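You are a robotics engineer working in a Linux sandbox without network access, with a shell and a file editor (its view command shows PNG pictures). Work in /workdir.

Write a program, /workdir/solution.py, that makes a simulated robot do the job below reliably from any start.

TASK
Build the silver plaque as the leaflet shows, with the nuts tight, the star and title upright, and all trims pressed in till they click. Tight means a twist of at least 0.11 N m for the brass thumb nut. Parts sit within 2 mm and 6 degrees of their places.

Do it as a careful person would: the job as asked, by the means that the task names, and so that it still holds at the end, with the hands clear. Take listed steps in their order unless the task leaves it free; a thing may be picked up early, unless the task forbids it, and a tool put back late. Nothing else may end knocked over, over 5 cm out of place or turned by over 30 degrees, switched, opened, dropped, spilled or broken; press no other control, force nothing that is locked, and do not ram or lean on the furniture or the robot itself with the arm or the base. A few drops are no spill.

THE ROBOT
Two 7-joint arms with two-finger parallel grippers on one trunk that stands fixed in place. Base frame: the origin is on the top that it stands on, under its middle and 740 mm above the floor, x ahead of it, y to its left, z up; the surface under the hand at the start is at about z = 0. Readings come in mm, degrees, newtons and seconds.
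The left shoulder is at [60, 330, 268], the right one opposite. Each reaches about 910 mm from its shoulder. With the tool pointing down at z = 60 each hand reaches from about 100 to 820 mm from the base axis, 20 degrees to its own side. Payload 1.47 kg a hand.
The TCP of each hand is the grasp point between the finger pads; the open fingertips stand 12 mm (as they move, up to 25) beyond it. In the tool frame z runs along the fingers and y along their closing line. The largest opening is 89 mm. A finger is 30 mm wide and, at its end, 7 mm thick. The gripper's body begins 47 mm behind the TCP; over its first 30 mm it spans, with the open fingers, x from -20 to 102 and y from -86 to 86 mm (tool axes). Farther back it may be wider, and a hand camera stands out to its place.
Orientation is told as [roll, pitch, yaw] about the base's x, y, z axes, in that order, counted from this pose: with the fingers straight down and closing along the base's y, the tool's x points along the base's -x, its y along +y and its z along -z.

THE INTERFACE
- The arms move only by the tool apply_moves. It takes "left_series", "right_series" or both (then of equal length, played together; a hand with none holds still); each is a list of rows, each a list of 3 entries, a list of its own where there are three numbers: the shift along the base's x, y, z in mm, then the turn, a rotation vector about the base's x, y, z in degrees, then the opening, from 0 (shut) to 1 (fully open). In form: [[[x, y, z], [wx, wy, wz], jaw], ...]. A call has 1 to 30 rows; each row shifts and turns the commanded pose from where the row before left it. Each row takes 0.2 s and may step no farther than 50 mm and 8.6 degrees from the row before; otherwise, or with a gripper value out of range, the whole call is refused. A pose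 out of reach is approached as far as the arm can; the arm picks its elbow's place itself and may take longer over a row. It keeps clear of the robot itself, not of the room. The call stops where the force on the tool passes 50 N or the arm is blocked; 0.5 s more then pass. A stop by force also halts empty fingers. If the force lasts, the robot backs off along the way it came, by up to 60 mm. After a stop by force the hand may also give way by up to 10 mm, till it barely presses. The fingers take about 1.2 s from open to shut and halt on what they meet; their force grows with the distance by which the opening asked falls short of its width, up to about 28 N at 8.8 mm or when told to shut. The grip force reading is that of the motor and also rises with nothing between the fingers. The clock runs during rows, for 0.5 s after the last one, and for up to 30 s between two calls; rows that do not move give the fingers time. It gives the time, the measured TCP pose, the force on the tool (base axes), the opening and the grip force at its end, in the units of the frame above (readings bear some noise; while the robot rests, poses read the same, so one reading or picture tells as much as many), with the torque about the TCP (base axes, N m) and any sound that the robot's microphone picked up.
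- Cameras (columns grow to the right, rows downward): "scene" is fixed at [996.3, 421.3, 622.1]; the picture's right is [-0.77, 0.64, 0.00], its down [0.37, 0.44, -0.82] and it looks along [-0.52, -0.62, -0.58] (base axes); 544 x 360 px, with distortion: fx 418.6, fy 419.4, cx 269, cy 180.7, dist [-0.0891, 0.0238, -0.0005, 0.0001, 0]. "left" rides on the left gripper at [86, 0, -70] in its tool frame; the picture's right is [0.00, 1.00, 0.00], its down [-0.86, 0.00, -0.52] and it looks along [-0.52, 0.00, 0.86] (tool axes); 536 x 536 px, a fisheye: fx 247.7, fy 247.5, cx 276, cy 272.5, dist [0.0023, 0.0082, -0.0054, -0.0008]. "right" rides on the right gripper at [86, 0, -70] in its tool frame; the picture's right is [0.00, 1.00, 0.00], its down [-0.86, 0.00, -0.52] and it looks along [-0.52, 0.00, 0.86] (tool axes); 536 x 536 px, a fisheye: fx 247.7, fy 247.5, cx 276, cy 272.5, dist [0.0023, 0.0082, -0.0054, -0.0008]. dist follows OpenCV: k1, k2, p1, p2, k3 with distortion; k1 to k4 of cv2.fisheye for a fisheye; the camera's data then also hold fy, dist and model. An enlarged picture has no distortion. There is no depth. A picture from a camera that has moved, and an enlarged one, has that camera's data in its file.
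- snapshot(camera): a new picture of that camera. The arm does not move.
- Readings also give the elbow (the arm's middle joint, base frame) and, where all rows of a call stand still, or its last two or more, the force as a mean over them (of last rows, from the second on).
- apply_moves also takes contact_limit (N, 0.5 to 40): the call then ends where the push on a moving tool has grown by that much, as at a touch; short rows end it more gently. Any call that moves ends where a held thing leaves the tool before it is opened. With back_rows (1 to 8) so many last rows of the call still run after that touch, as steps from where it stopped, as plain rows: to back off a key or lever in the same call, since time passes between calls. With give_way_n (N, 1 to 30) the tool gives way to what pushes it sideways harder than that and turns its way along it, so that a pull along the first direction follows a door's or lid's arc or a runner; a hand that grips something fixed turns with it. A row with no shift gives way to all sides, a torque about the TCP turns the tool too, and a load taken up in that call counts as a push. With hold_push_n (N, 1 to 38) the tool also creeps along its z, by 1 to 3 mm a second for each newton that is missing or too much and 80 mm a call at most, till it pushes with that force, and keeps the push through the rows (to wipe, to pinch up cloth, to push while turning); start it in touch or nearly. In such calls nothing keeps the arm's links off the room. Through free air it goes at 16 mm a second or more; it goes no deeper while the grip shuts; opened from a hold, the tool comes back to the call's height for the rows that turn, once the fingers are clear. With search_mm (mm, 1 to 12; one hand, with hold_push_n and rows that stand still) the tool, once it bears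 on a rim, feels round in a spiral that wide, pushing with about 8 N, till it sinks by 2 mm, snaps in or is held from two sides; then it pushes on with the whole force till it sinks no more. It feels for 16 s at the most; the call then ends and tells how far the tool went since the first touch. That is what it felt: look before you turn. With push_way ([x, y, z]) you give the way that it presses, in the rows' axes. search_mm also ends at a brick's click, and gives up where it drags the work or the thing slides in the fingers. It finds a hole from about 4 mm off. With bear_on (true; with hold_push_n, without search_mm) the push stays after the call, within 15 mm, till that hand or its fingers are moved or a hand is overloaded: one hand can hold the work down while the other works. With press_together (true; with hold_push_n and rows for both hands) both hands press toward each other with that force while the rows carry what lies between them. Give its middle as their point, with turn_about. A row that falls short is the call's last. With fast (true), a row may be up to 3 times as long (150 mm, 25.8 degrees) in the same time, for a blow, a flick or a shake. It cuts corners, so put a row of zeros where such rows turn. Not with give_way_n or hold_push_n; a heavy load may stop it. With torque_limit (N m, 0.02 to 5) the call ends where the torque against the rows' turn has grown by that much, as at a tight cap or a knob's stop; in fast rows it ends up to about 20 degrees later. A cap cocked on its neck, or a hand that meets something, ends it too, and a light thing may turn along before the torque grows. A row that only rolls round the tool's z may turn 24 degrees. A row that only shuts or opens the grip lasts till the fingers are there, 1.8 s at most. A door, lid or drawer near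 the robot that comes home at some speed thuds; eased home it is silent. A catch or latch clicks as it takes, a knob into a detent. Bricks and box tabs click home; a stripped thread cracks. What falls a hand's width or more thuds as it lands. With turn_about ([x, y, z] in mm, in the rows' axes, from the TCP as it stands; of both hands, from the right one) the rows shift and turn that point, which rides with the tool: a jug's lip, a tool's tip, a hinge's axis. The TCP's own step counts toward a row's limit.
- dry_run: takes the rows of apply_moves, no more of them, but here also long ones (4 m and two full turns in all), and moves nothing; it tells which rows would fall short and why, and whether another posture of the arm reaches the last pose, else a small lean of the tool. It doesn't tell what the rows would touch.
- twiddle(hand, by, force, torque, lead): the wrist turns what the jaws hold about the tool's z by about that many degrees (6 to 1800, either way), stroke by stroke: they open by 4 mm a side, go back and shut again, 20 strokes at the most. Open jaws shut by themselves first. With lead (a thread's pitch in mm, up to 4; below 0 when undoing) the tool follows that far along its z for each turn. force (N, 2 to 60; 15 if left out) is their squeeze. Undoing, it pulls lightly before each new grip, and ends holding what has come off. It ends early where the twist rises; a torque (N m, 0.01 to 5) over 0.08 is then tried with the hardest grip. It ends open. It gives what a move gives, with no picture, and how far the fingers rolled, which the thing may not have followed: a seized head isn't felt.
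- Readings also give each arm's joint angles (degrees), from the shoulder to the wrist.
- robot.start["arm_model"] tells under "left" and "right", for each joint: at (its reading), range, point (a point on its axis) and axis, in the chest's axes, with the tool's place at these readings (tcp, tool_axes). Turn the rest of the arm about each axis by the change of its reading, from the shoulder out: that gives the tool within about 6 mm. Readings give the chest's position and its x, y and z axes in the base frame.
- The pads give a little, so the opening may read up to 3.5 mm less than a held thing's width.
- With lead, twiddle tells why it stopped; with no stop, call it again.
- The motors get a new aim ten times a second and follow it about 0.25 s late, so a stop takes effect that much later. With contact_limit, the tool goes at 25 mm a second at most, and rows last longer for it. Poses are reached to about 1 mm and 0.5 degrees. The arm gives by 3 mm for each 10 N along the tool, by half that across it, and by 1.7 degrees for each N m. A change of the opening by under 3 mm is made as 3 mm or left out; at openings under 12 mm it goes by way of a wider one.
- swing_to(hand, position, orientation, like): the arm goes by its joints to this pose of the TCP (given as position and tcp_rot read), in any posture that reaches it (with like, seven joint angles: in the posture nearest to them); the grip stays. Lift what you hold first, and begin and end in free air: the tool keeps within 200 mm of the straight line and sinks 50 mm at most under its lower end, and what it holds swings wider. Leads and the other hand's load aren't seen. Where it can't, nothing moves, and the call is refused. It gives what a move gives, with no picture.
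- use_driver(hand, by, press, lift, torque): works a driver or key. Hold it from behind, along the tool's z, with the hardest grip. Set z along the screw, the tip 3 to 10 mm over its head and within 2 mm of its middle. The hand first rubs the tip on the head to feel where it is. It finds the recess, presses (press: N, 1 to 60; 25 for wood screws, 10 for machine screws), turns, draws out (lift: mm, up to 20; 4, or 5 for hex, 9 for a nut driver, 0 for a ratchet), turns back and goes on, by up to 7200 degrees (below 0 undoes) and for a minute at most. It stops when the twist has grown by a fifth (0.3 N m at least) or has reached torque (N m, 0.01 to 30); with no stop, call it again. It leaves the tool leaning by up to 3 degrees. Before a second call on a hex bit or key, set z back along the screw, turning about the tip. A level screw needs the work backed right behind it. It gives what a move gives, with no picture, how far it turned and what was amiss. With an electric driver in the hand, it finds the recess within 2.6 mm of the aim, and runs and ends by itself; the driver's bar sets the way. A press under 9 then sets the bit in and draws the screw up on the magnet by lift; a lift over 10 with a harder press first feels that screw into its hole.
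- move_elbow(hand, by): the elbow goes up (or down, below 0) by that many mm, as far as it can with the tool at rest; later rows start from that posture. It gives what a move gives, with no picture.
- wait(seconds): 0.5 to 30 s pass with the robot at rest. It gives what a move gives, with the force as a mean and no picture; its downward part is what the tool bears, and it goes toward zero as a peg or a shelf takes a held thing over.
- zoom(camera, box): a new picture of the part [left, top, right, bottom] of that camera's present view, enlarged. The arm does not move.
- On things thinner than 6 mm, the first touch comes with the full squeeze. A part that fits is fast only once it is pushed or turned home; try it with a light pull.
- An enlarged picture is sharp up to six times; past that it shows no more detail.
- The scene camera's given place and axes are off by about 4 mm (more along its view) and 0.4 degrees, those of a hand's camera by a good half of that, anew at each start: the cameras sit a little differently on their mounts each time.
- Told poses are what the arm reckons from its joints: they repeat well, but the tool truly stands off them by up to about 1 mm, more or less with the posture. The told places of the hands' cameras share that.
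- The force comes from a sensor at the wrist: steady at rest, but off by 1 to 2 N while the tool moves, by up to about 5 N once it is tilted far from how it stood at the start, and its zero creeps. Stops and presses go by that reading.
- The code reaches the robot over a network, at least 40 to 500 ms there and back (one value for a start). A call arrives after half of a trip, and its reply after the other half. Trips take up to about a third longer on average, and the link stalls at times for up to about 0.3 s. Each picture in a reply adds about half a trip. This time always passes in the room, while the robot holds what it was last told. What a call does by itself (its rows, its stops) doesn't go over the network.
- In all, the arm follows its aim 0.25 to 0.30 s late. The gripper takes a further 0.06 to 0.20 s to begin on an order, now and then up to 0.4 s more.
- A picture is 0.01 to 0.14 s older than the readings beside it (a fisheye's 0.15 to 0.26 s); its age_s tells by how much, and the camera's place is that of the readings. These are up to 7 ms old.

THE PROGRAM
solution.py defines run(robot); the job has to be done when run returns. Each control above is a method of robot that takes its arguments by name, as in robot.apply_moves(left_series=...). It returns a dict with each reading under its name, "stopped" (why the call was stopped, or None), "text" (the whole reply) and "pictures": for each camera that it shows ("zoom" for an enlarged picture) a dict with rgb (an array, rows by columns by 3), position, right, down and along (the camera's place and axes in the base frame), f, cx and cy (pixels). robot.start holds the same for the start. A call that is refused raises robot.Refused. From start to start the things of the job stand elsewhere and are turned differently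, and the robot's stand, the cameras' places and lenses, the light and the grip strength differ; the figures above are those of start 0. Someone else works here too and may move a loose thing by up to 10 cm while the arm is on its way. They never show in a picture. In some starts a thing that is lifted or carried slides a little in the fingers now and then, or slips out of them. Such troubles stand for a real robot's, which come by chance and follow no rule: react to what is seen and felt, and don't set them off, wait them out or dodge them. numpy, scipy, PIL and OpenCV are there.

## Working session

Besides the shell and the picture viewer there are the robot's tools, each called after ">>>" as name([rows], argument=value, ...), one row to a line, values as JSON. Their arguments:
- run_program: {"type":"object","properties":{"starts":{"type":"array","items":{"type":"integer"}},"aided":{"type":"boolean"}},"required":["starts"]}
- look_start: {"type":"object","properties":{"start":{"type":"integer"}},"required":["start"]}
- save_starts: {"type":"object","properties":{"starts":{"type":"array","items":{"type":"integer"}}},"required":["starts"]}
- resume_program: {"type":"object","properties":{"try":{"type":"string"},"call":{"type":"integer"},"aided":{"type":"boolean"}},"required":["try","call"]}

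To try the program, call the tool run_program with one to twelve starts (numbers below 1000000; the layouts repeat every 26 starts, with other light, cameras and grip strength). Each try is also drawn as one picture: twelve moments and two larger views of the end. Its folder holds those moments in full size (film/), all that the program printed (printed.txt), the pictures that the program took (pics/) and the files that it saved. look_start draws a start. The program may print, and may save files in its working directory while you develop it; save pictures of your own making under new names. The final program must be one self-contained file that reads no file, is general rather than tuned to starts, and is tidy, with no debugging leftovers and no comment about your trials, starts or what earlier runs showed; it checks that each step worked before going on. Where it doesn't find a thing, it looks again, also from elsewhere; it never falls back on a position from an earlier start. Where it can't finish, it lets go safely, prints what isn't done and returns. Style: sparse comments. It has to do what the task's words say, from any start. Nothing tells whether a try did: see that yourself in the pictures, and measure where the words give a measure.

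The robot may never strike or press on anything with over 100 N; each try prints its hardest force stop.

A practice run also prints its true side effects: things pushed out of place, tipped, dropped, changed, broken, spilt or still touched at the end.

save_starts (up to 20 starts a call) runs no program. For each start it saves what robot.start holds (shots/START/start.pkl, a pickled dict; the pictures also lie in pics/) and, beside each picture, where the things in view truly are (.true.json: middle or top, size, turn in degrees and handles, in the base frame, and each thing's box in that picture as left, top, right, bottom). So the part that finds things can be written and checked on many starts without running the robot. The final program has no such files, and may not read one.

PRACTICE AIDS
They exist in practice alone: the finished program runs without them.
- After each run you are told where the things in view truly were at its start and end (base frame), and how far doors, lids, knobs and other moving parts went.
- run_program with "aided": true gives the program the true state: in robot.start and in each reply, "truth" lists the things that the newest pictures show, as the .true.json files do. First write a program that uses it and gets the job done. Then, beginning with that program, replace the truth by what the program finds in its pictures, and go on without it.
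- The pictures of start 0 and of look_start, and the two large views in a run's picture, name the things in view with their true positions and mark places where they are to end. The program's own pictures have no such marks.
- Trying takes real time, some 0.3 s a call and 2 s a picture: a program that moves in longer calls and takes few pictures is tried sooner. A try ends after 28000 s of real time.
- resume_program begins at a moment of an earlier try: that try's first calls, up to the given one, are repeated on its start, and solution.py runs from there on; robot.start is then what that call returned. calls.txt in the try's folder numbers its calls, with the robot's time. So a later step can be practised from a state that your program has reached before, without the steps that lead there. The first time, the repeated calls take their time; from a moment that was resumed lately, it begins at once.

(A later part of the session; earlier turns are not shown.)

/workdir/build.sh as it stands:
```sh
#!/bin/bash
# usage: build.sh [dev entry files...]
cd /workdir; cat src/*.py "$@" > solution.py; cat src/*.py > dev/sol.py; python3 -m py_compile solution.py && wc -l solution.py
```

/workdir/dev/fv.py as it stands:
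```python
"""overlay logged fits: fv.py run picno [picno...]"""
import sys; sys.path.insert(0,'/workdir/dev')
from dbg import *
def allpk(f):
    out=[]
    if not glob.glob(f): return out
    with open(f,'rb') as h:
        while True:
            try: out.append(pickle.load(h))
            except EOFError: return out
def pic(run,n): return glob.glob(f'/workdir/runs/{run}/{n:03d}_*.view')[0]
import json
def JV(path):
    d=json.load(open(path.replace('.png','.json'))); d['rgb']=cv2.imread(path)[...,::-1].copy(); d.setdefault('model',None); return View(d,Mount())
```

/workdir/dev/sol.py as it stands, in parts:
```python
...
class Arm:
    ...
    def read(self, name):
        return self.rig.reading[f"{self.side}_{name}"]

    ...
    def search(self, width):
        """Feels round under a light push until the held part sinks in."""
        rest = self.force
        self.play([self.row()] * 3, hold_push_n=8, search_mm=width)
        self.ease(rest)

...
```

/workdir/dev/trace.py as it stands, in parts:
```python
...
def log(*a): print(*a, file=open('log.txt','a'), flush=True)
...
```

>>> run_program(starts=[120,121,122,123,124,125,126,127,128,129,130,131])

```text
start 120: the program ran to its end; ended at 1639 s after 804 calls; force stops 0; side effects: none; picture: runs/044_start120/film.png
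truly, at the start (base frame, mm): plaque back middle [429.0, 61.0, 31.0], turned 96.0 degrees; brown window card middle [391.0, -205.0, 17.0], turned 90.0 degrees; black window card middle [549.0, -319.0, 17.0], turned 90.0 degrees; blue window card middle [391.0, -91.0, 17.0], turned 90.0 degrees; red window card middle [549.0, -205.0, 17.0], turned 90.0 degrees; silver window card middle [391.0, -319.0, 17.0], turned 90.0 degrees; mirror tile middle [549.0, -91.0, 16.0], turned 90.0 degrees; black collar middle [551.0, 166.0, 4.0], turned -94.0 degrees; black collar middle [572.0, 129.0, 4.0], turned 51.0 degrees; black collar middle [610.0, 237.0, 8.0], turned 100.0 degrees; black collar middle [581.0, 284.0, 10.0], turned -14.0 degrees; brass thumb nut middle [374.0, 223.0, 14.0], turned 149.0 degrees; brass thumb nut middle [418.0, 216.0, 14.0], turned 135.0 degrees; brass thumb nut middle [375.0, 293.0, 14.0], turned 101.0 degrees; brass thumb nut middle [576.0, 408.0, 9.0], turned 4.0 degrees; blue gem stud middle [476.0, 195.0, 14.0], turned 28.0 degrees
truly, at the end (base frame, mm): plaque back middle [430.0, 60.0, 31.0], turned 94.0 degrees; brown window card middle [430.0, 60.0, 23.0], turned 95.0 degrees; black window card middle [431.0, 60.0, 28.0], turned 94.0 degrees; blue window card middle [431.0, 60.0, 33.0], turned 94.0 degrees; red window card middle [431.0, 60.0, 38.0], turned 94.0 degrees; silver window card middle [431.0, 60.0, 43.0], turned 94.0 degrees; mirror tile middle [411.0, 58.0, 22.0], turned 95.0 degrees; black collar middle [490.0, 29.0, 50.0], turned -95.0 degrees; black collar middle [371.0, 90.0, 50.0], turned 9.0 degrees; black collar middle [484.0, 99.0, 50.0], turned -10.0 degrees; black collar middle [376.0, 20.0, 50.0],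 turned -59.0 degrees; brass thumb nut middle [376.0, 21.0, 62.0], turned 155.0 degrees; brass thumb nut middle [490.0, 29.0, 62.0], turned 158.0 degrees; brass thumb nut middle [371.0, 90.0, 62.0], turned 145.0 degrees; brass thumb nut middle [484.0, 99.0, 62.0], turned -61.0 degrees; blue gem stud middle [456.0, 40.0, 49.0], turned -88.0 degrees
The plaque is built.

start 121: the program ran to its end; ended at 1807 s after 821 calls; force stops 0; side effects: none; picture: runs/044_start121/film.png
truly, at the start (base frame, mm): plaque back middle [475.0, -32.0, 31.0], turned -86.0 degrees; brown window card middle [391.0, -305.0, 17.0], turned 90.0 degrees; black window card middle [549.0, -419.0, 17.0], turned 90.0 degrees; blue window card middle [391.0, -191.0, 17.0], turned 90.0 degrees; red window card middle [549.0, -305.0, 17.0], turned 90.0 degrees; silver window card middle [391.0, -419.0, 17.0], turned 90.0 degrees; mirror tile middle [549.0, -191.0, 16.0], turned 90.0 degrees; black collar middle [413.0, 150.0, 10.0], turned 85.0 degrees; black collar middle [554.0, 67.0, 7.0], turned -9.0 degrees; black collar middle [616.0, 253.0, 4.0], turned 72.0 degrees; black collar middle [397.0, 258.0, 10.0], turned -53.0 degrees; brass thumb nut middle [461.0, 64.0, 8.0], turned -1.0 degrees; brass thumb nut middle [565.0, 160.0, 14.0], turned -41.0 degrees; brass thumb nut middle [615.0, 112.0, 11.0], turned 108.0 degrees; brass thumb nut middle [617.0, 180.0, 8.0], turned 82.0 degrees; blue gem stud middle [513.0, 66.0, 8.0], turned 120.0 degrees
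truly, at the end (base frame, mm): plaque back middle [469.0, -32.0, 31.0], turned -90.0 degrees; brown window card middle [469.0, -32.0, 23.0], turned -90.0 degrees; black window card middle [469.0, -32.0, 28.0], turned -90.0 degrees; blue window card middle [469.0, -32.0, 33.0], turned -90.0 degrees; red window card middle [468.0, -32.0, 38.0], turned -90.0 degrees; silver window card middle [468.0, -32.0, 43.0], turned -90.0 degrees; mirror tile middle [488.0, -31.0, 22.0], turned 91.0 degrees; black collar middle [412.0, -67.0, 50.0], turned 9.0 degrees; black collar middle [526.0, 3.0, 50.0], turned -28.0 degrees; black collar middle [412.0, 2.0, 50.0], turned -25.0 degrees; black collar middle [526.0, -67.0, 50.0], turned -118.0 degrees; brass thumb nut middle [412.0, -68.0, 62.0], turned 96.0 degrees; brass thumb nut middle [525.0, 3.0, 62.0], turned 32.0 degrees; brass thumb nut middle [526.0, -67.0, 62.0], turned 165.0 degrees; brass thumb nut middle [411.0, 2.0, 62.0], turned 91.0 degrees; blue gem stud middle [444.0, -55.0, 49.0], turned 168.0 degrees
silver card: the fingers missed the silver card
The plaque is built.

start 122: the program ran to its end; ended at 1682 s after 734 calls; force stops 0; side effects: none; picture: runs/044_start122/film.png
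truly, at the start (base frame, mm): plaque back middle [427.0, 59.0, 31.0], turned 83.0 degrees; brown window card middle [391.0, -205.0, 17.0], turned 90.0 degrees; black window card middle [549.0, -319.0, 17.0], turned 90.0 degrees; blue window card middle [391.0, -91.0, 17.0], turned 90.0 degrees; red window card middle [549.0, -205.0, 17.0], turned 90.0 degrees; silver window card middle [391.0, -319.0, 17.0], turned 90.0 degrees; mirror tile middle [549.0, -91.0, 16.0], turned 90.0 degrees; black collar middle [495.0, 161.0, 4.0], turned 98.0 degrees; black collar middle [570.0, 258.0, 10.0], turned 90.0 degrees; black collar middle [481.0, 344.0, 10.0], turned 60.0 degrees; black collar middle [519.0, 307.0, 10.0], turned 120.0 degrees; brass thumb nut middle [551.0, 128.0, 8.0], turned -4.0 degrees; brass thumb nut middle [515.0, 258.0, 14.0], turned 90.0 degrees; brass thumb nut middle [422.0, 364.0, 14.0], turned -79.0 degrees; brass thumb nut middle [617.0, 210.0, 8.0], turned -174.0 degrees; blue gem stud middle [418.0, 212.0, 14.0], turned 97.0 degrees
truly, at the end (base frame, mm): plaque back middle [428.0, 60.0, 31.0], turned 83.0 degrees; brown window card middle [428.0, 60.0, 23.0], turned 83.0 degrees; black window card middle [428.0, 60.0, 28.0], turned 83.0 degrees; blue window card middle [428.0, 60.0, 33.0], turned 83.0 degrees; red window card middle [428.0, 60.0, 38.0], turned 83.0 degrees; silver window card middle [428.0, 60.0, 43.0], turned 83.0 degrees; mirror tile middle [409.0, 62.0, 22.0], turned 83.0 degrees; black collar middle [480.0, 18.0, 50.0], turned 98.0 degrees; black collar middle [376.0, 102.0, 50.0], turned 27.0 degrees; black collar middle [489.0, 88.0, 50.0], turned -19.0 degrees; black collar middle [367.0, 32.0, 50.0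], turned 60.0 degrees; brass thumb nut middle [367.0, 32.0, 62.0], turned 56.0 degrees; brass thumb nut middle [376.0, 102.0, 62.0], turned 145.0 degrees; brass thumb nut middle [489.0, 88.0, 62.0], turned -41.0 degrees; brass thumb nut middle [480.0, 19.0, 62.0], turned -175.0 degrees; blue gem stud middle [455.0, 79.0, 49.0], turned 90.0 degrees
The plaque is built.

start 123: the program ran to its end; ended at 1582 s after 737 calls; force stops 0; side effects: none; picture: runs/044_start123/film.png
truly, at the start (base frame, mm): plaque back middle [447.0, 69.0, 31.0], turned 91.0 degrees; brown window card middle [391.0, -205.0, 17.0], turned 90.0 degrees; black window card middle [549.0, -319.0, 17.0], turned 90.0 degrees; blue window card middle [391.0, -91.0, 17.0], turned 90.0 degrees; red window card middle [549.0, -205.0, 17.0], turned 90.0 degrees; silver window card middle [391.0, -319.0, 17.0], turned 90.0 degrees; mirror tile middle [549.0, -91.0, 16.0], turned 90.0 degrees; black collar middle [571.0, 155.0, 4.0], turned -179.0 degrees; black collar middle [481.0, 183.0, 10.0], turned 52.0 degrees; black collar middle [536.0, 348.0, 10.0], turned -171.0 degrees; black collar middle [598.0, 254.0, 10.0], turned -59.0 degrees; brass thumb nut middle [389.0, 230.0, 14.0], turned 96.0 degrees; brass thumb nut middle [415.0, 176.0, 14.0], turned 19.0 degrees; brass thumb nut middle [578.0, 347.0, 14.0], turned -163.0 degrees; brass thumb nut middle [617.0, 320.0, 8.0], turned -19.0 degrees; blue gem stud middle [480.0, 218.0, 14.0], turned -13.0 degrees
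truly, at the end (base frame, mm): plaque back middle [442.0, 71.0, 31.0], turned 91.0 degrees; brown window card middle [442.0, 71.0, 23.0], turned 91.0 degrees; black window card middle [442.0, 72.0, 28.0], turned 91.0 degrees; blue window card middle [442.0, 71.0, 33.0], turned 90.0 degrees; red window card middle [442.0, 72.0, 38.0], turned 90.0 degrees; silver window card middle [442.0, 71.0, 43.0], turned 90.0 degrees; mirror tile middle [423.0, 71.0, 22.0], turned 91.0 degrees; black collar middle [499.0, 107.0, 50.0], turned -178.0 degrees; black collar middle [499.0, 37.0, 50.0], turned -8.0 degrees; black collar middle [385.0, 106.0, 50.0], turned 129.0 degrees; black collar middle [385.0, 36.0, 50.0], turned -118.0 degrees; brass thumb nut middle [385.0, 36.0, 62.0], turned 164.0 degrees; brass thumb nut middle [499.0, 107.0, 62.0], turned 54.0 degrees; brass thumb nut middle [385.0, 106.0, 62.0], turned -102.0 degrees; brass thumb nut middle [499.0, 37.0, 62.0], turned 5.0 degrees; blue gem stud middle [466.0, 49.0, 49.0], turned -151.0 degrees
The plaque is built.

start 124: the program ran to its end; ended at 1626 s after 758 calls; force stops 0; side effects: none; picture: runs/044_start124/film.png
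truly, at the start (base frame, mm): plaque back middle [422.0, 25.0, 31.0], turned -95.0 degrees; brown window card middle [391.0, -255.0, 17.0], turned 90.0 degrees; black window card middle [549.0, -369.0, 17.0], turned 90.0 degrees; blue window card middle [391.0, -141.0, 17.0], turned 90.0 degrees; red window card middle [549.0, -255.0, 17.0], turned 90.0 degrees; silver window card middle [391.0, -369.0, 17.0], turned 90.0 degrees; mirror tile middle [549.0, -141.0, 16.0], turned 90.0 degrees; black collar middle [364.0, 129.0, 10.0], turned 150.0 degrees; black collar middle [541.0, 100.0, 4.0], turned 165.0 degrees; black collar middle [481.0, 354.0, 4.0], turned -92.0 degrees; black collar middle [610.0, 178.0, 8.0], turned 57.0 degrees; brass thumb nut middle [409.0, 175.0, 14.0], turned -156.0 degrees; brass thumb nut middle [581.0, 117.0, 11.0], turned 169.0 degrees; brass thumb nut middle [427.0, 333.0, 14.0], turned 20.0 degrees; brass thumb nut middle [375.0, 354.0, 8.0], turned -8.0 degrees; blue gem stud middle [415.0, 129.0, 14.0], turned -52.0 degrees
truly, at the end (base frame, mm): plaque back middle [422.0, 24.0, 31.0], turned -96.0 degrees; brown window card middle [421.0, 24.0, 23.0], turned -96.0 degrees; black window card middle [421.0, 24.0, 28.0], turned -96.0 degrees; blue window card middle [421.0, 24.0, 33.0], turned -96.0 degrees; red window card middle [422.0, 24.0, 38.0], turned -96.0 degrees; silver window card middle [421.0, 24.0, 43.0], turned -96.0 degrees; mirror tile middle [440.0, 22.0, 22.0], turned 84.0 degrees; black collar middle [482.0, 53.0, 50.0], turned 119.0 degrees; black collar middle [361.0, -5.0, 50.0], turned 147.0 degrees; black collar middle [368.0, 65.0, 50.0], turned -89.0 degrees; black collar middle [475.0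, -17.0, 50.0], turned -6.0 degrees; brass thumb nut middle [475.0, -17.0, 62.0], turned -107.0 degrees; brass thumb nut middle [482.0, 53.0, 62.0], turned -119.0 degrees; brass thumb nut middle [361.0, -5.0, 62.0], turned 30.0 degrees; brass thumb nut middle [368.0, 64.0, 62.0], turned 98.0 degrees; blue gem stud middle [395.0, 4.0, 49.0], turned -26.0 degrees
The plaque is built.

start 125: the program ran to its end; ended at 2110 s after 1012 calls; force stops 0; side effects: none; picture: runs/044_start125/film.png
truly, at the start (base frame, mm): plaque back middle [472.0, 62.0, 31.0], turned 89.0 degrees; brown window card middle [417.0, -203.0, 17.0], turned 90.0 degrees; black window card middle [574.0, -318.0, 17.0], turned 90.0 degrees; blue window card middle [417.0, -89.0, 17.0], turned 90.0 degrees; red window card middle [575.0, -204.0, 17.0], turned 90.0 degrees; silver window card middle [416.0, -317.0, 17.0], turned 90.0 degrees; mirror tile middle [575.0, -90.0, 16.0], turned 90.0 degrees; black collar middle [577.0, 261.0, 10.0], turned -135.0 degrees; black collar middle [481.0, 247.0, 10.0], turned 26.0 degrees; black collar middle [497.0, 388.0, 10.0], turned -96.0 degrees; black collar middle [413.0, 305.0, 10.0], turned -173.0 degrees; brass thumb nut middle [440.0, 141.0, 8.0], turned -77.0 degrees; brass thumb nut middle [515.0, 258.0, 14.0], turned 90.0 degrees; brass thumb nut middle [438.0, 404.0, 11.0], turned 98.0 degrees; brass thumb nut middle [396.0, 377.0, 14.0], turned -154.0 degrees; blue gem stud middle [546.0, 197.0, 14.0], turned 108.0 degrees
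truly, at the end (base frame, mm): plaque back middle [469.0, 67.0, 31.0], turned 80.0 degrees; brown window card middle [469.0, 68.0, 23.0], turned 80.0 degrees; black window card middle [469.0, 67.0, 28.0], turned 80.0 degrees; blue window card middle [469.0, 67.0, 33.0], turned 80.0 degrees; red window card middle [468.0, 67.0, 38.0], turned 80.0 degrees; silver window card middle [469.0, 67.0, 43.0], turned 80.0 degrees; mirror tile middle [450.0, 70.0, 22.0], turned 80.0 degrees; black collar middle [419.0, 111.0, 50.0], turned 149.0 degrees; black collar middle [519.0, 23.0, 50.0], turned -87.0 degrees; black collar middle [407.0, 43.0, 50.0], turned -177.0 degrees; black collar middle [531.0, 91.0, 50.0], turned 103.0 degrees; brass thumb nut middle [519.0, 23.0, 62.0], turned 53.0 degrees; brass thumb nut middle [531.0, 92.0, 62.0], turned 95.0 degrees; brass thumb nut middle [419.0, 112.0, 62.0], turned 163.0 degrees; brass thumb nut middle [406.0, 43.0, 62.0], turned -131.0 degrees; blue gem stud middle [489.0, 42.0, 49.0], turned 8.0 degrees
black card: the black card has slipped out
black card: the fingers missed the black card
silver card: the silver card has slipped out
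collar: the collar has slipped out
nut: the nut has slipped out
nut: the nut has slipped out
The plaque is built.

start 126: the program ran to its end; ended at 1547 s after 770 calls; force stops 0; side effects: none; picture: runs/044_start126/film.png
truly, at the start (base frame, mm): plaque back middle [425.0, -34.0, 31.0], turned 83.0 degrees; brown window card middle [391.0, -305.0, 17.0], turned 90.0 degrees; black window card middle [549.0, -419.0, 17.0], turned 90.0 degrees; blue window card middle [391.0, -191.0, 17.0], turned 90.0 degrees; red window card middle [549.0, -305.0, 17.0], turned 90.0 degrees; silver window card middle [391.0, -419.0, 17.0], turned 90.0 degrees; mirror tile middle [549.0, -191.0, 16.0], turned 90.0 degrees; black collar middle [582.0, 48.0, 4.0], turned -141.0 degrees; black collar middle [428.0, 114.0, 10.0], turned 96.0 degrees; black collar middle [386.0, 276.0, 10.0], turned -95.0 degrees; black collar middle [361.0, 237.0, 10.0], turned -92.0 degrees; brass thumb nut middle [548.0, 120.0, 14.0], turned -60.0 degrees; brass thumb nut middle [512.0, 106.0, 14.0], turned 27.0 degrees; brass thumb nut middle [343.0, 121.0, 8.0], turned -92.0 degrees; brass thumb nut middle [416.0, 215.0, 14.0], turned 95.0 degrees; blue gem stud middle [526.0, 67.0, 8.0], turned -152.0 degrees
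truly, at the end (base frame, mm): plaque back middle [425.0, -37.0, 31.0], turned 82.0 degrees; brown window card middle [425.0, -37.0, 23.0], turned 82.0 degrees; black window card middle [425.0, -37.0, 28.0], turned 82.0 degrees; blue window card middle [425.0, -37.0, 33.0], turned 82.0 degrees; red window card middle [425.0, -37.0, 38.0], turned 82.0 degrees; silver window card middle [425.0, -37.0, 43.0], turned 82.0 degrees; mirror tile middle [406.0, -34.0, 22.0], turned 83.0 degrees; black collar middle [485.0, -10.0, 50.0], turned -173.0 degrees; black collar middle [476.0, -79.0, 50.0], turned 5.0 degrees; black collar middle [373.0, 6.0, 50.0], turned -157.0 degrees; black collar middle [364.0, -64.0, 50.0], turned -140.0 degrees; brass thumb nut middle [364.0, -64.0, 62.0], turned -15.0 degrees; brass thumb nut middle [373.0, 5.0, 62.0], turned 84.0 degrees; brass thumb nut middle [477.0, -79.0, 62.0], turned -81.0 degrees; brass thumb nut middle [486.0, -10.0, 62.0], turned 115.0 degrees; blue gem stud middle [452.0, -19.0, 49.0], turned -142.0 degrees
The plaque is built.

start 127: the program ran to its end; ended at 1707 s after 855 calls; force stops 0; side effects: none; picture: runs/044_start127/film.png
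truly, at the start (base frame, mm): plaque back middle [462.0, 16.0, 31.0], turned 92.0 degrees; brown window card middle [391.0, -255.0, 17.0], turned 90.0 degrees; black window card middle [549.0, -369.0, 17.0], turned 90.0 degrees; blue window card middle [391.0, -141.0, 17.0], turned 90.0 degrees; red window card middle [549.0, -255.0, 17.0], turned 90.0 degrees; silver window card middle [391.0, -369.0, 17.0], turned 90.0 degrees; mirror tile middle [549.0, -141.0, 16.0], turned 90.0 degrees; black collar middle [513.0, 156.0, 10.0], turned 15.0 degrees; black collar middle [545.0, 156.0, 10.0], turned 83.0 degrees; black collar middle [505.0, 389.0, 4.0], turned 41.0 degrees; black collar middle [510.0, 331.0, 10.0], turned -104.0 degrees; brass thumb nut middle [492.0, 110.0, 8.0], turned 132.0 degrees; brass thumb nut middle [414.0, 111.0, 9.0], turned -174.0 degrees; brass thumb nut middle [536.0, 240.0, 14.0], turned -42.0 degrees; brass thumb nut middle [489.0, 288.0, 14.0], turned 2.0 degrees; blue gem stud middle [358.0, 160.0, 14.0], turned 93.0 degrees
truly, at the end (base frame, mm): plaque back middle [459.0, 12.0, 31.0], turned 91.0 degrees; black window card middle [459.0, 12.0, 28.0], turned 92.0 degrees; blue window card middle [459.0, 12.0, 33.0], turned 92.0 degrees; red window card middle [459.0, 11.0, 38.0], turned 91.0 degrees; silver window card middle [459.0, 12.0, 43.0], turned 91.0 degrees; mirror tile middle [440.0, 12.0, 22.0], turned 92.0 degrees; black collar middle [515.0, 48.0, 50.0], turned -31.0 degrees; black collar middle [516.0, -21.0, 50.0], turned 26.0 degrees; black collar middle [403.0, -25.0, 50.0], turned -35.0 degrees; black collar middle [401.0, 45.0, 50.0], turned -156.0 degrees; brass thumb nut middle [517.0, -22.0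, 62.0], turned -175.0 degrees; brass thumb nut middle [403.0, -25.0, 62.0], turned -98.0 degrees; brass thumb nut middle [401.0, 45.0, 62.0], turned 7.0 degrees; brass thumb nut middle [515.0, 48.0, 62.0], turned 47.0 degrees; blue gem stud middle [482.0, 35.0, 49.0], turned 113.0 degrees; red gem stud middle [483.0, 13.0, 49.0], turned -108.0 degrees
collar: the fingers missed the collar
The plaque is built.

start 128: the program ran to its end; ended at 1512 s after 692 calls; force stops 0; side effects: none; picture: runs/044_start128/film.png
truly, at the start (base frame, mm): plaque back middle [397.0, -70.0, 31.0], turned 99.0 degrees; brown window card middle [391.0, -355.0, 17.0], turned 90.0 degrees; black window card middle [549.0, -469.0, 17.0], turned 90.0 degrees; blue window card middle [391.0, -241.0, 17.0], turned 90.0 degrees; red window card middle [549.0, -355.0, 17.0], turned 90.0 degrees; silver window card middle [391.0, -469.0, 17.0], turned 90.0 degrees; mirror tile middle [549.0, -241.0, 16.0], turned 90.0 degrees; black collar middle [523.0, 15.0, 4.0], turned -134.0 degrees; black collar middle [500.0, 59.0, 10.0], turned 0.0 degrees; black collar middle [617.0, 223.0, 4.0], turned -116.0 degrees; black collar middle [531.0, 145.0, 10.0], turned -178.0 degrees; brass thumb nut middle [375.0, 71.0, 14.0], turned -26.0 degrees; brass thumb nut middle [534.0, 78.0, 14.0], turned 67.0 degrees; brass thumb nut middle [594.0, 93.0, 14.0], turned 156.0 degrees; brass thumb nut middle [479.0, 137.0, 14.0], turned 117.0 degrees; blue gem stud middle [424.0, 29.0, 14.0], turned 20.0 degrees
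truly, at the end (base frame, mm): plaque back middle [396.0, -69.0, 31.0], turned 99.0 degrees; brown window card middle [396.0, -69.0, 23.0], turned 99.0 degrees; black window card middle [396.0, -68.0, 28.0], turned 99.0 degrees; blue window card middle [396.0, -69.0, 33.0], turned 99.0 degrees; red window card middle [395.0, -69.0, 38.0], turned 99.0 degrees; silver window card middle [396.0, -69.0, 43.0], turned 99.0 degrees; mirror tile middle [377.0, -72.0, 22.0], turned 99.0 degrees; black collar middle [457.0, -95.0, 50.0], turned -132.0 degrees; black collar middle [334.0, -43.0, 50.0], turned -27.0 degrees; black collar middle [447.0, -26.0, 50.0], turned 158.0 degrees; black collar middle [345.0, -112.0, 50.0], turned 136.0 degrees; brass thumb nut middle [334.0, -43.0, 62.0], turned 40.0 degrees; brass thumb nut middle [447.0, -26.0, 62.0], turned 143.0 degrees; brass thumb nut middle [345.0, -112.0, 62.0], turned -153.0 degrees; brass thumb nut middle [457.0, -95.0, 62.0], turned 124.0 degrees; blue gem stud middle [416.0, -44.0, 49.0], turned 16.0 degrees
The plaque is built.

start 129: the program ran to its end; ended at 1715 s after 843 calls; force stops 0; side effects: none; picture: runs/044_start129/film.png
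truly, at the start (base frame, mm): plaque back middle [458.0, 61.0, 31.0], turned 96.0 degrees; brown window card middle [391.0, -205.0, 17.0], turned 90.0 degrees; black window card middle [549.0, -319.0, 17.0], turned 90.0 degrees; blue window card middle [391.0, -91.0, 17.0], turned 90.0 degrees; red window card middle [549.0, -205.0, 17.0], turned 90.0 degrees; silver window card middle [391.0, -319.0, 17.0], turned 90.0 degrees; mirror tile middle [549.0, -91.0, 16.0], turned 90.0 degrees; black collar middle [578.0, 133.0, 4.0], turned -174.0 degrees; black collar middle [562.0, 206.0, 10.0], turned 124.0 degrees; black collar middle [410.0, 367.0, 10.0], turned 5.0 degrees; black collar middle [351.0, 268.0, 8.0], turned -143.0 degrees; brass thumb nut middle [494.0, 241.0, 14.0], turned 75.0 degrees; brass thumb nut middle [471.0, 162.0, 8.0], turned -138.0 degrees; brass thumb nut middle [503.0, 365.0, 14.0], turned 126.0 degrees; brass thumb nut middle [378.0, 318.0, 14.0], turned -119.0 degrees; blue gem stud middle [413.0, 196.0, 14.0], turned 95.0 degrees
truly, at the end (base frame, mm): plaque back middle [460.0, 61.0, 31.0], turned 96.0 degrees; brown window card middle [460.0, 61.0, 23.0], turned 96.0 degrees; black window card middle [460.0, 61.0, 28.0], turned 96.0 degrees; blue window card middle [460.0, 61.0, 33.0], turned 96.0 degrees; red window card middle [460.0, 60.0, 38.0], turned 96.0 degrees; silver window card middle [460.0, 61.0, 43.0], turned 96.0 degrees; mirror tile middle [441.0, 59.0, 22.0], turned 96.0 degrees; black collar middle [407.0, 20.0, 50.0], turned 147.0 degrees; black collar middle [520.0, 31.0, 50.0], turned 77.0 degrees; black collar middle [400.0, 90.0, 50.0], turned -70.0 degrees; black collar middle [513.0, 101.0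, 50.0], turned 147.0 degrees; brass thumb nut middle [513.0, 101.0, 62.0], turned 137.0 degrees; brass thumb nut middle [520.0, 32.0, 62.0], turned -28.0 degrees; brass thumb nut middle [400.0, 90.0, 62.0], turned 162.0 degrees; brass thumb nut middle [406.0, 21.0, 62.0], turned -50.0 degrees; blue gem stud middle [482.0, 85.0, 49.0], turned 94.0 degrees
setting the small parts upright: the star is no longer where it was
blue gem: the blue gem has shifted in the fingers
The plaque is built.

start 130: the program ran to its end; ended at 1629 s after 845 calls; force stops 0; side effects: none; picture: runs/044_start130/film.png
truly, at the start (base frame, mm): plaque back middle [438.0, -149.0, 31.0], turned 88.0 degrees; brown window card middle [391.0, -405.0, 17.0], turned 90.0 degrees; black window card middle [549.0, -519.0, 17.0], turned 90.0 degrees; blue window card middle [391.0, -291.0, 17.0], turned 90.0 degrees; red window card middle [549.0, -405.0, 17.0], turned 90.0 degrees; silver window card middle [391.0, -519.0, 17.0], turned 90.0 degrees; mirror tile middle [549.0, -291.0, 16.0], turned 90.0 degrees; black collar middle [488.0, -2.0, 10.0], turned 175.0 degrees; black collar middle [552.0, -35.0, 4.0], turned -121.0 degrees; black collar middle [618.0, 116.0, 10.0], turned 28.0 degrees; black collar middle [555.0, 106.0, 10.0], turned 173.0 degrees; brass thumb nut middle [412.0, 47.0, 14.0], turned 167.0 degrees; brass thumb nut middle [525.0, 17.0, 14.0], turned 28.0 degrees; brass thumb nut middle [415.0, 156.0, 14.0], turned 54.0 degrees; brass thumb nut middle [551.0, 161.0, 14.0], turned -129.0 degrees; blue gem stud middle [579.0, 8.0, 14.0], turned 60.0 degrees
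truly, at the end (base frame, mm): plaque back middle [441.0, -149.0, 31.0], turned 87.0 degrees; brown window card middle [441.0, -150.0, 23.0], turned 87.0 degrees; black window card middle [441.0, -150.0, 28.0], turned 87.0 degrees; blue window card middle [440.0, -149.0, 33.0], turned 87.0 degrees; red window card middle [441.0, -150.0, 38.0], turned 87.0 degrees; silver window card middle [440.0, -149.0, 43.0], turned 87.0 degrees; mirror tile middle [422.0, -148.0, 22.0], turned 87.0 degrees; black collar middle [500.0, -118.0, 50.0], turned 130.0 degrees; black collar middle [385.0, -111.0, 50.0], turned -125.0 degrees; black collar middle [496.0, -187.0, 50.0], turned -116.0 degrees; black collar middle [382.0, -181.0, 50.0], turned 123.0 degrees; brass thumb nut middle [386.0, -111.0, 62.0], turned 137.0 degrees; brass thumb nut middle [496.0, -187.0, 62.0], turned 84.0 degrees; brass thumb nut middle [499.0, -117.0, 62.0], turned 111.0 degrees; brass thumb nut middle [382.0, -181.0, 62.0], turned -88.0 degrees; blue gem stud middle [463.0, -172.0, 49.0], turned -24.0 degrees
collar: the collar has slipped out
blue gem: the blue gem has shifted in the fingers
The plaque is built.

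start 131: the program ran to its end; ended at 2180 s after 935 calls; force stops 0; side effects: none; picture: runs/044_start131/film.png
truly, at the start (base frame, mm): plaque back middle [414.0, -49.0, 31.0], turned -86.0 degrees; brown window card middle [391.0, -305.0, 17.0], turned 90.0 degrees; black window card middle [549.0, -419.0, 17.0], turned 90.0 degrees; blue window card middle [391.0, -191.0, 17.0], turned 90.0 degrees; red window card middle [549.0, -305.0, 17.0], turned 90.0 degrees; silver window card middle [391.0, -419.0, 17.0], turned 90.0 degrees; mirror tile middle [549.0, -191.0, 16.0], turned 90.0 degrees; black collar middle [358.0, 98.0, 10.0], turned 156.0 degrees; black collar middle [503.0, 160.0, 10.0], turned 46.0 degrees; black collar middle [381.0, 210.0, 10.0], turned 111.0 degrees; black collar middle [394.0, 347.0, 4.0], turned -154.0 degrees; brass thumb nut middle [497.0, 118.0, 14.0], turned -128.0 degrees; brass thumb nut middle [559.0, 81.0, 14.0], turned -90.0 degrees; brass thumb nut middle [616.0, 204.0, 8.0], turned -178.0 degrees; brass thumb nut middle [496.0, 197.0, 14.0], turned -37.0 degrees; blue gem stud middle [482.0, 67.0, 8.0], turned -127.0 degrees
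truly, at the end (base frame, mm): plaque back middle [414.0, -46.0, 31.0], turned -88.0 degrees; brown window card middle [414.0, -46.0, 23.0], turned -88.0 degrees; black window card middle [414.0, -46.0, 28.0], turned -88.0 degrees; blue window card middle [414.0, -47.0, 33.0], turned -88.0 degrees; red window card middle [414.0, -47.0, 38.0], turned -88.0 degrees; silver window card middle [414.0, -47.0, 43.0], turned -88.0 degrees; mirror tile middle [433.0, -45.0, 22.0], turned 92.0 degrees; black collar middle [359.0, -84.0, 50.0], turned 119.0 degrees; black collar middle [472.0, -79.0, 50.0], turned 13.0 degrees; black collar middle [469.0, -10.0, 50.0], turned 65.0 degrees; black collar middle [356.0, -14.0, 50.0], turned 116.0 degrees; brass thumb nut middle [472.0, -79.0, 62.0], turned -67.0 degrees; brass thumb nut middle [358.0, -84.0, 62.0], turned -43.0 degrees; brass thumb nut middle [356.0, -14.0, 62.0], turned 151.0 degrees; brass thumb nut middle [469.0, -9.0, 62.0], turned 37.0 degrees; blue gem stud middle [391.0, -70.0, 49.0], turned -77.0 degrees
title: the title has slipped out
The plaque is built.
```

```bash
cd /workdir && cat dev/ends.py
```

```text
"""ends.py runprefix: rectified last views of the plaque"""
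import sys; sys.path.insert(0,'/workdir/dev')
from fv import *
ims=[]
for d in sorted(glob.glob(f'/workdir/runs/{sys.argv[1]}_*'),key=lambda d:int(d.split('start')[1])):
    f=sorted(glob.glob(d+'/*.view'))[-1]; v=LV(f)
    at=[x for x in allpk(d+'/fits.pkl') if 'fit_plaque' in x[1]][-1][3]
    st=pickle.load(open(sorted(glob.glob(d+'/state*.pkl'))[-1],'rb'))['plaque']
    im=rectify(v,st@flat(0,0,0,-90),-65,65,-80,80,52,0.42,0); cv2.putText(im,d.split('start')[1],(5,25),0,0.8,(0,0,255),2); ims.append(im)
ims+=[ims[0]*0]*(-len(ims)%6)
cv2.imwrite('/workdir/v/a.png',np.vstack([np.hstack(ims[k:k+6]) for k in range(0,len(ims),6)]))
```

```bash
cd /workdir && ./build.sh && diff -rq src /tmp/src_v44; grep -c "dev only\|pickle\|open(" solution.py; python3 dev/ends.py 044
```

```text
2210 solution.py
0
```

>>> save_starts(starts=[118])

```text
shots/118: start.pkl, pics/000_scene.true.json, pics/000_right.true.json, pics/000_left.true.json
```

View /workdir/v/a.png

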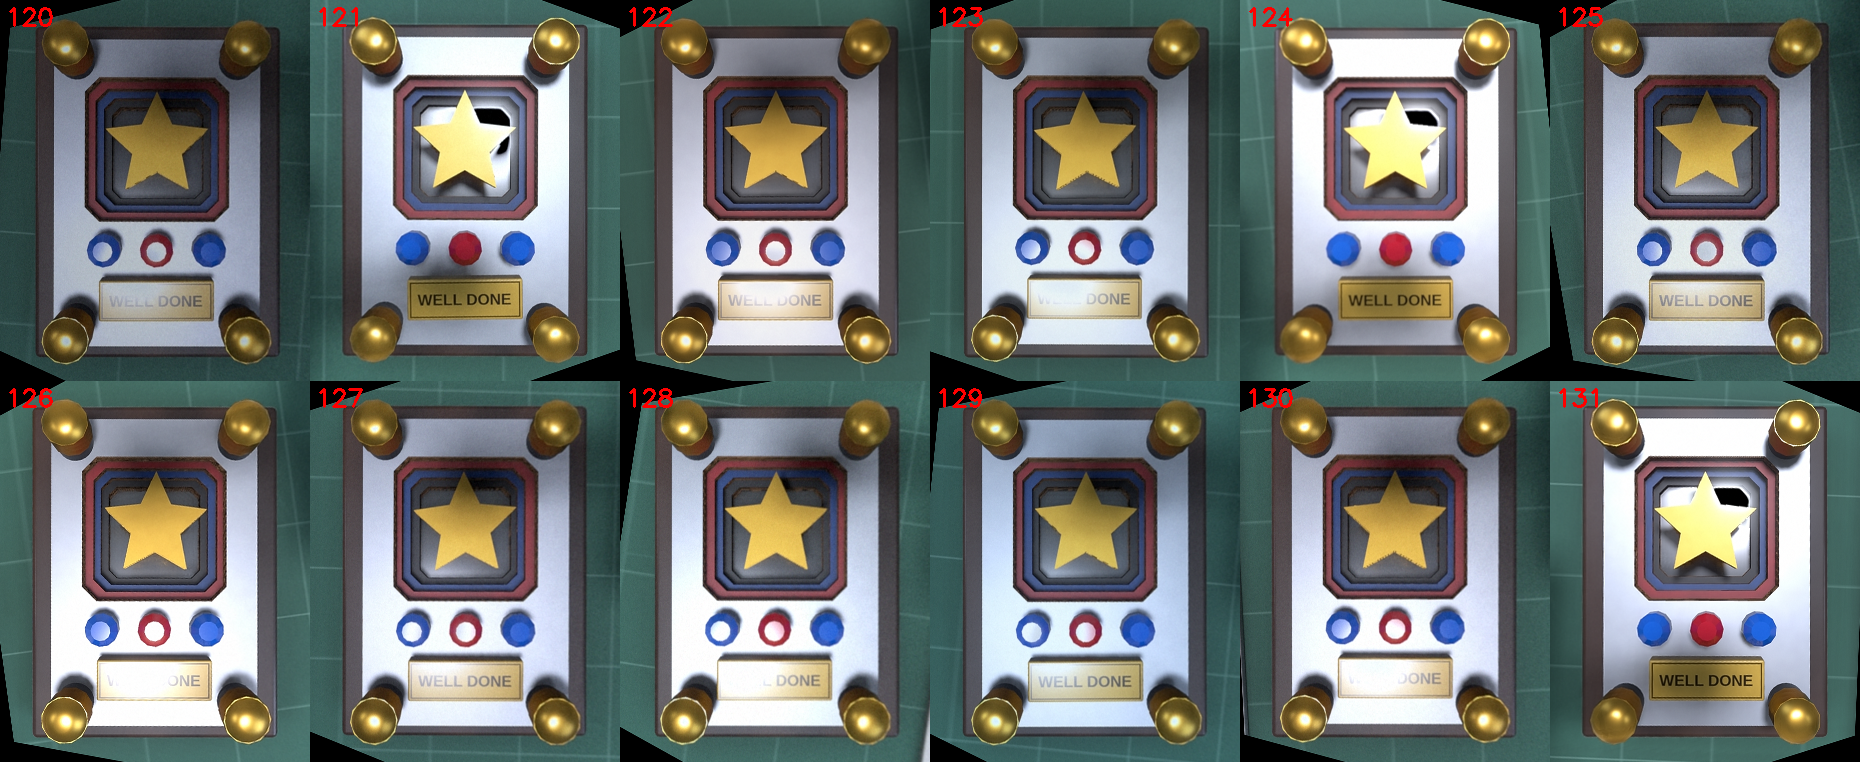

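```bash
cd /workdir && python3 - <<'EOF'
import re,glob
for d in sorted(glob.glob('runs/044_*')):
    L=open(d+'/log.txt').read(); steps=re.split(r'==== step ',L)
    tw=[]; ck=[]
    for s in steps:
        name=s.split('\n')[0]
        if re.match(r'\d+ nut',name):
            c=[l for l in s.split('\n') if ' clinch<' in l and 'torque' in l]
            tw.append([abs(float(re.search(r'Tz (\S+)',l)[1])) for l in c][-1:])
        if re.match(r'\d+ (title|red gem|blue gem|star)',name): ck.append(len(re.findall(r"heard[^']*(snap|click)",s)))
    print(d[-3:],'twist',tw,'clicks',ck,'thuds',len(re.findall('thud',L)),'search',L.count(' search<'))
EOF
grep -m2 " clinch<.*torque" runs/044_start120/log.txt | cut -c1-330
for r in 121 127 129 130; do echo == $r; grep -B7 "TROUBLE" runs/044_start$r/log.txt | sed 's/ F \[.*gap/ gap/; s/ q \[.*//; s/  */ /g' | cut -c1-150; done
```

```text
120 twist [[0.12], [0.01], [0.08], [0.04]] clicks [1, 1, 1, 1, 1] thuds 0 search 0
121 twist [[0.13], [0.12], [0.04], [0.03]] clicks [1, 1, 1, 1, 1] thuds 0 search 1
122 twist [[0.0], [0.06], [0.05], [0.1]] clicks [1, 1, 1, 1, 1] thuds 0 search 0
123 twist [[0.06], [0.06], [0.05], [0.07]] clicks [1, 1, 1, 1, 1] thuds 0 search 0
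124 twist [[0.03], [0.08], [0.08], [0.07]] clicks [1, 1, 1, 1, 1] thuds 0 search 0
125 twist [[0.09], [0.06], [0.12], [0.08]] clicks [1, 1, 1, 1, 1] thuds 0 search 1
126 twist [[0.07], [0.04], [0.06], [0.01]] clicks [1, 1, 1, 1, 1] thuds 0 search 1
127 twist [[0.06], [0.1], [0.11], [0.12]] clicks [1, 1, 1, 1, 1] thuds 0 search 0
128 twist [[0.1], [0.01], [0.02], [0.12]] clicks [1, 1, 1, 1, 1] thuds 0 search 0
129 twist [[0.14], [0.06], [0.08], [0.03]] clicks [1, 1, 1, 1, 1] thuds 0 search 0
130 twist [[0.05], [0.01], [0.11], [0.1]] clicks [1, 1, 1, 1, 1] thuds 0 search 0
131 twist [[0.11], [0.08], [0.02], [0.05]] clicks [1, 1, 1, 1, 1] thuds 1 search 0
#493 946s l clinch<screw_down<put_nut 10 [375.7, 20.5, 82.9] [0.0, 0.1, -110.5] F [1.3, -0.4, -0.3] Tz -0.13 gap 18.0 27.8 q [39, 8, 6, 134, -1, 38, 115] ['stopped in row 4 (left hand): the torque grew ']
#494 947s l clinch<screw_down<put_nut 10 [375.7, 20.3, 82.8] [-0.1, 0.0, -111.8] F [0.8, 0.4, 0.3] Tz -0.12 gap 18.0 27.2 q [39, 8, 6, 134, -1, 38, 114] ['stopped in row 4 (left hand): the torque grew ']
== 121
 fit side_shown<resting<fit_sheet [ 391.28 -419.28 14.31] tilt 0 yaw -179.9 d [-0.01 0. 0. 0. 0. 0. ] q 0.99
 fit side_shown<fit_sheet<see_sheet [ 391.25 -419.27 14. ] tilt 0 yaw -179.9 d [-0.04 0.02 0. 0. 0. 0. ] q 0.99
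#307 589s r go<travel<drop_in 25 [431.5, -419.4, 72.6] [0.1, 0.1, 90.0] gap 62.5 0.1
 TAKE silver card [ 431.04 -419.22 36.58] yaw 90 held [-0. 39.75 22.58] open 62.5 score 11.5
#308 591s r go<close_on<take 3 [431.3, -418.8, 47.4] [0.1, 0.1, 90.1] gap 62.5 0.0
#309 592s r feel<close_on<take 4 [431.4, -418.6, 37.5] [0.1, 0.1, 90.1] gap 62.5 0.0
#310 594s r grip<close_on<take 1 [433.2, -419.2, 41.8] [-0.2, 0.1, 90.1] gap 45.2 3.5
!!!! TROUBLE the fingers missed the silver card ['lay', 'drop_in', '_take2', 'take', 'close_on']
== 127
#432 767s l go<travel<confirm 13 [544.2, 154.7, 77.7] [-0.2, 0.1, 149.7] gap 24.3 0.0
 pic 114_confirm
 fit confirm<pick<fetch [545.12 155.14 6. ] tilt 0 yaw 0.0 d [ 0.62 -0.24 0. 0. 0. 0. ] q 0.82
 TAKE collar [544.5 155.38 32.76] yaw 150 held [ 0. 0. 26.76] open 24.6 score 12.4
#434 768s l go<close_on<take 4 [544.0, 155.6, 44.4] [-0.1, 0.0, 150.2] gap 24.3 0.0
#435 770s l feel<close_on<take 5 [544.5, 155.3, 32.7] [-0.1, 0.0, 150.2] gap 24.3 0.0
#436 772s l grip<close_on<take 1 [544.5, 155.2, 32.7] [-0.1, 0.0, 150.2] gap 8.7 0.0
!!!! TROUBLE the fingers missed the collar ['put_collar', 'fetch', 'pick', '_take2', 'take', 'close_on']
== 129
#118 193s l go<travel<look_from 11 [617.8, 256.5, 111.8] [0.2, 0.0, 70.0] gap 35.7 0.0
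 pic 057_look_from
#120 196s l go<travel<look_from 12 [618.1, 256.4, 112.1] [0.1, 0.2, 160.0] gap 35.7 0.0
 pic 058_look_from
#122 200s l go<travel<look_from 12 [617.6, 256.6, 112.2] [0.1, 0.0, -115.1] gap 35.7 0.1
 pic 059_look_from
 LOCATE star None q 0.00 from [617.49 256.43 9.16]
!!!! TROUBLE the star is no longer where it was ['tidy_all', '<genexpr>', 'tidy', 'pick', 'look_again']
--
 fit fit_about<fit_plaque<see_plaque [460.42 61.09 -0.84] tilt 0 yaw -174.2 d [ 0.1 0.35 -0.84 0. 0. 0.12] q 0.81
 fit fit_about<fit_plaque<see_plaque [460.42 61.09 -0.84] tilt 0 yaw -174.2 d [ 0.1 0.35 -0.84 0. 0. 0.12] q 0.81
#742 1554s l go<travel<bring 10 [474.6, 91.8, 108.5] [-0.1, -0.1, 140.7] gap 14.1 19.6
 pic 166_check_held
 fit check_held<bring<put_trim [11.74 0.1 26.2 ] tilt 180 yaw 0.0 d [1.66 0.1 0. 0. 0. 0. ] q 0.54
 fit check_held<bring<put_trim [12.92 0.39 21.62] tilt 146 yaw -135.0 d [ 2.85 0.39 -4.58 -0. -34.14 -0. ] q 0.74
 pic 167_sight
!!!! TROUBLE the blue gem has shifted in the fingers ['put_trim', 'bring', 'best']
== 130
 TAKE collar [617.71 115.6 32.76] yaw 135 held [ 0. 0. 26.76] open 24.6 score 12.4
#288 456s l go<close_on<take 4 [617.6, 116.2, 43.1] [0.0, -0.1, 135.2] gap 24.0 0.1
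#289 457s l settle<close_on<take 3 [617.7, 115.1, 44.1] [0.0, -0.1, 135.0] gap 24.0 0.1
#290 458s l feel<close_on<take 5 [617.6, 115.2, 33.1] [-0.1, -0.1, 135.0] gap 24.0 0.1
#291 460s l grip<close_on<take 1 [617.7, 115.1, 33.1] [-0.1, 0.0, 135.0] gap 15.4 16.0
#292 461s l feel<rise<take 4 [618.6, 115.9, 47.1] [-0.1, 0.0, 135.0] gap 15.4 16.4
#293 463s l go<travel<look_from 10 [475.3, -24.4, 130.3] [-0.2, 0.2, 99.2] gap 8.3 0.1
!!!! TROUBLE the collar has slipped out ['put_collar', 'bring', 'see_plaque', 'fit_plaque', 'look_from', 'travel', 'go', 'play']
--
 fit fit_about<fit_plaque<see_plaque [ 440.26 -149.99 -0.12] tilt 0 yaw 176.8 d [-0.55 -0.4 -0.12 0. 0. -0.09] q 0.84
 fit fit_about<fit_plaque<see_plaque [ 440.26 -149.99 -0.12] tilt 0 yaw 176.7 d [-0.55 -0.4 -0.12 0. 0. -0.1 ] q 0.84
#722 1453s l go<travel<bring 10 [454.5, -180.1, 109.2] [-0.3, 0.0, 39.0] gap 14.1 19.6
 pic 160_check_held
 fit check_held<bring<put_trim [-7.66 -0.54 26.7 ] tilt 180 yaw 0.0 d [ 2.36 -0.54 0. 0. 0. 0. ] q 0.81
 fit check_held<bring<put_trim [-10.11 -0.44 28.94] tilt 180 yaw -120.0 d [-0.09 -0.44 2.24 -0. -0.48 -0. ] q 0.85
 pic 161_sight
!!!! TROUBLE the blue gem has shifted in the fingers ['put_trim', 'bring', 'best']
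```

```bash
cd /workdir; grep -n "clinch<" runs/044_start122/log.txt | head -8 | sed 's/ q \[[^]]*\]//' | cut -c1-220; sed -n '493,494p' runs/044_start120/calls.txt | cut -c1-300; grep -B12 -A3 "thud" runs/044_start131/log.txt | sed 's/ q \[[^]]*\]//; s/  */ /g' | cut -c1-190
```

```text
561:#423 909s l grip<clinch<screw_down 1 [366.9, 32.0, 82.5] [-0.1, 0.0, -108.9] F [-1.2, 0.0, 1.5] Tz 0.03 gap 17.6 27.2 
562:#424 911s l clinch<screw_down<put_nut 10 [366.9, 31.9, 82.5] [-0.1, 0.0, -111.5] F [-0.9, 0.0, 1.4] Tz -0.04 gap 17.6 27.5 ['stopped in row 4 (left hand): the torque grew ']
563:#425 912s l clinch<screw_down<put_nut 10 [366.9, 31.9, 82.5] [-0.1, 0.0, -111.6] F [-1.0, -0.1, 1.7] Tz 0.0 gap 17.6 28.0 ['stopped in row 3 (left hand): the torque grew ']
619:#472 1065s l grip<clinch<screw_down 1 [374.8, 100.7, 82.3] [-0.1, 0.1, -101.1] F [-0.1, 0.3, 1.8] Tz 0.01 gap 16.8 28.2 
620:#473 1066s l clinch<screw_down<put_nut 10 [374.7, 100.5, 82.3] [-0.1, 0.1, -102.0] F [-0.1, 0.0, 2.0] Tz -0.03 gap 16.8 27.7 ['stopped in row 3 (left hand): the torque grew ']
621:#474 1068s l clinch<screw_down<put_nut 10 [374.7, 100.4, 82.3] [-0.1, 0.1, -102.9] F [-0.4, 0.0, 2.1] Tz 0.06 gap 16.8 28.2 ['stopped in row 4 (left hand): the torque grew ']
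683:#527 1237s l grip<clinch<screw_down 1 [488.5, 87.9, 82.9] [0.0, -0.3, -94.3] F [-0.7, 0.3, 1.3] Tz 0.01 gap 17.6 28.0 
684:#528 1240s l clinch<screw_down<put_nut 10 [488.3, 87.0, 82.3] [-0.2, -0.3, -107.3] F [-0.1, -0.1, 1.4] Tz -0.06 gap 16.8 27.9 ['stopped in row 9 (left hand): the torque grew ']
493 945.8 s apply_moves
494 947.0 s apply_moves
#661 1610s l feel<touch<put_nut 8 [357.0, -14.6, 94.4] [0.0, -0.1, 90.0] F [-0.5, 0.6, 0.3] Tz -0.01 gap 0.0 22.0 ['stopped in row 7 (left hand): the force on the']
#662 1612s l feel<rise<put_nut 4 [356.9, -14.4, 108.7] [0.0, 0.0, 90.0] F [-0.3, 0.3, -0.6] Tz -0.02 gap 0.0 22.5 
==== step 18 title after call 662 real 3804
#663 1616s l go<travel<confirm 15 [376.7, 264.4, 82.0] [0.1, 0.1, 14.8] F [-0.4, 0.4, -0.7] Tz -0.01 gap 26.0 0.0 
 pic 126_confirm
 fit confirm<pick<fetch [376.57 262.45 10.8 ] tilt 1 yaw -75.1 d [-0.68 -0.61 0. -0. -0. 0.02] q 0.97
 TAKE title [377.28 262.98 37.38] yaw 15 held [ 0. 0. 26.58] open 26.0 score 11.5
#665 1618s l go<close_on<take 4 [377.1, 263.8, 49.3] [0.1, 0.0, 14.8] F [-0.4, 0.5, -0.4] Tz -0.01 gap 26.0 0.1 
#666 1620s l settle<close_on<take 3 [377.0, 262.9, 49.6] [0.1, 0.1, 15.1] F [-0.1, 0.2, -0.4] Tz -0.01 gap 26.0 0.1 
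#667 1622s l feel<close_on<take 5 [377.4, 263.0, 37.7] [0.1, 0.1, 15.1] F [-0.6, 0.6, -0.4] Tz -0.01 gap 26.0 0.0 
#668 1624s l grip<close_on<take 1 [377.4, 263.1, 37.6] [0.1, 0.1, 15.1] F [-0.4, 0.4, -0.3] Tz -0.01 gap 17.2 16.3 
#669 1626s l feel<rise<take 4 [377.5, 262.9, 51.7] [0.1, 0.1, 15.1] F [-0.3, 0.4, -0.9] Tz 0.0 gap 17.2 17.1 
#670 1629s l go<travel<look_from 14 [415.1, 38.6, 134.7] [0.1, 0.0, 90.0] F [-0.1, 0.2, -0.3] Tz 0.0 gap 9.9 0.0 ['heard: thud', 'stopped in row 14 (left hand): the held thing left the tool;
!!!! TROUBLE the title has slipped out ['put_trim', 'bring', 'see_plaque', 'fit_plaque', 'look_from', 'travel', 'go', 'play']
#671 1630s l grip<release<let_go 1 [415.1, 38.6, 134.6] [0.1, 0.1, 89.9] F [-0.2, 0.2, -0.4] Tz -0.01 gap 15.3 0.1 
#672 1632s l feel<rise<release 4 [415.0, 38.7, 149.0] [0.0, 0.1, 89.9] F [-0.4, 0.2, -0.5] Tz -0.01 gap 15.3 0.1 
```

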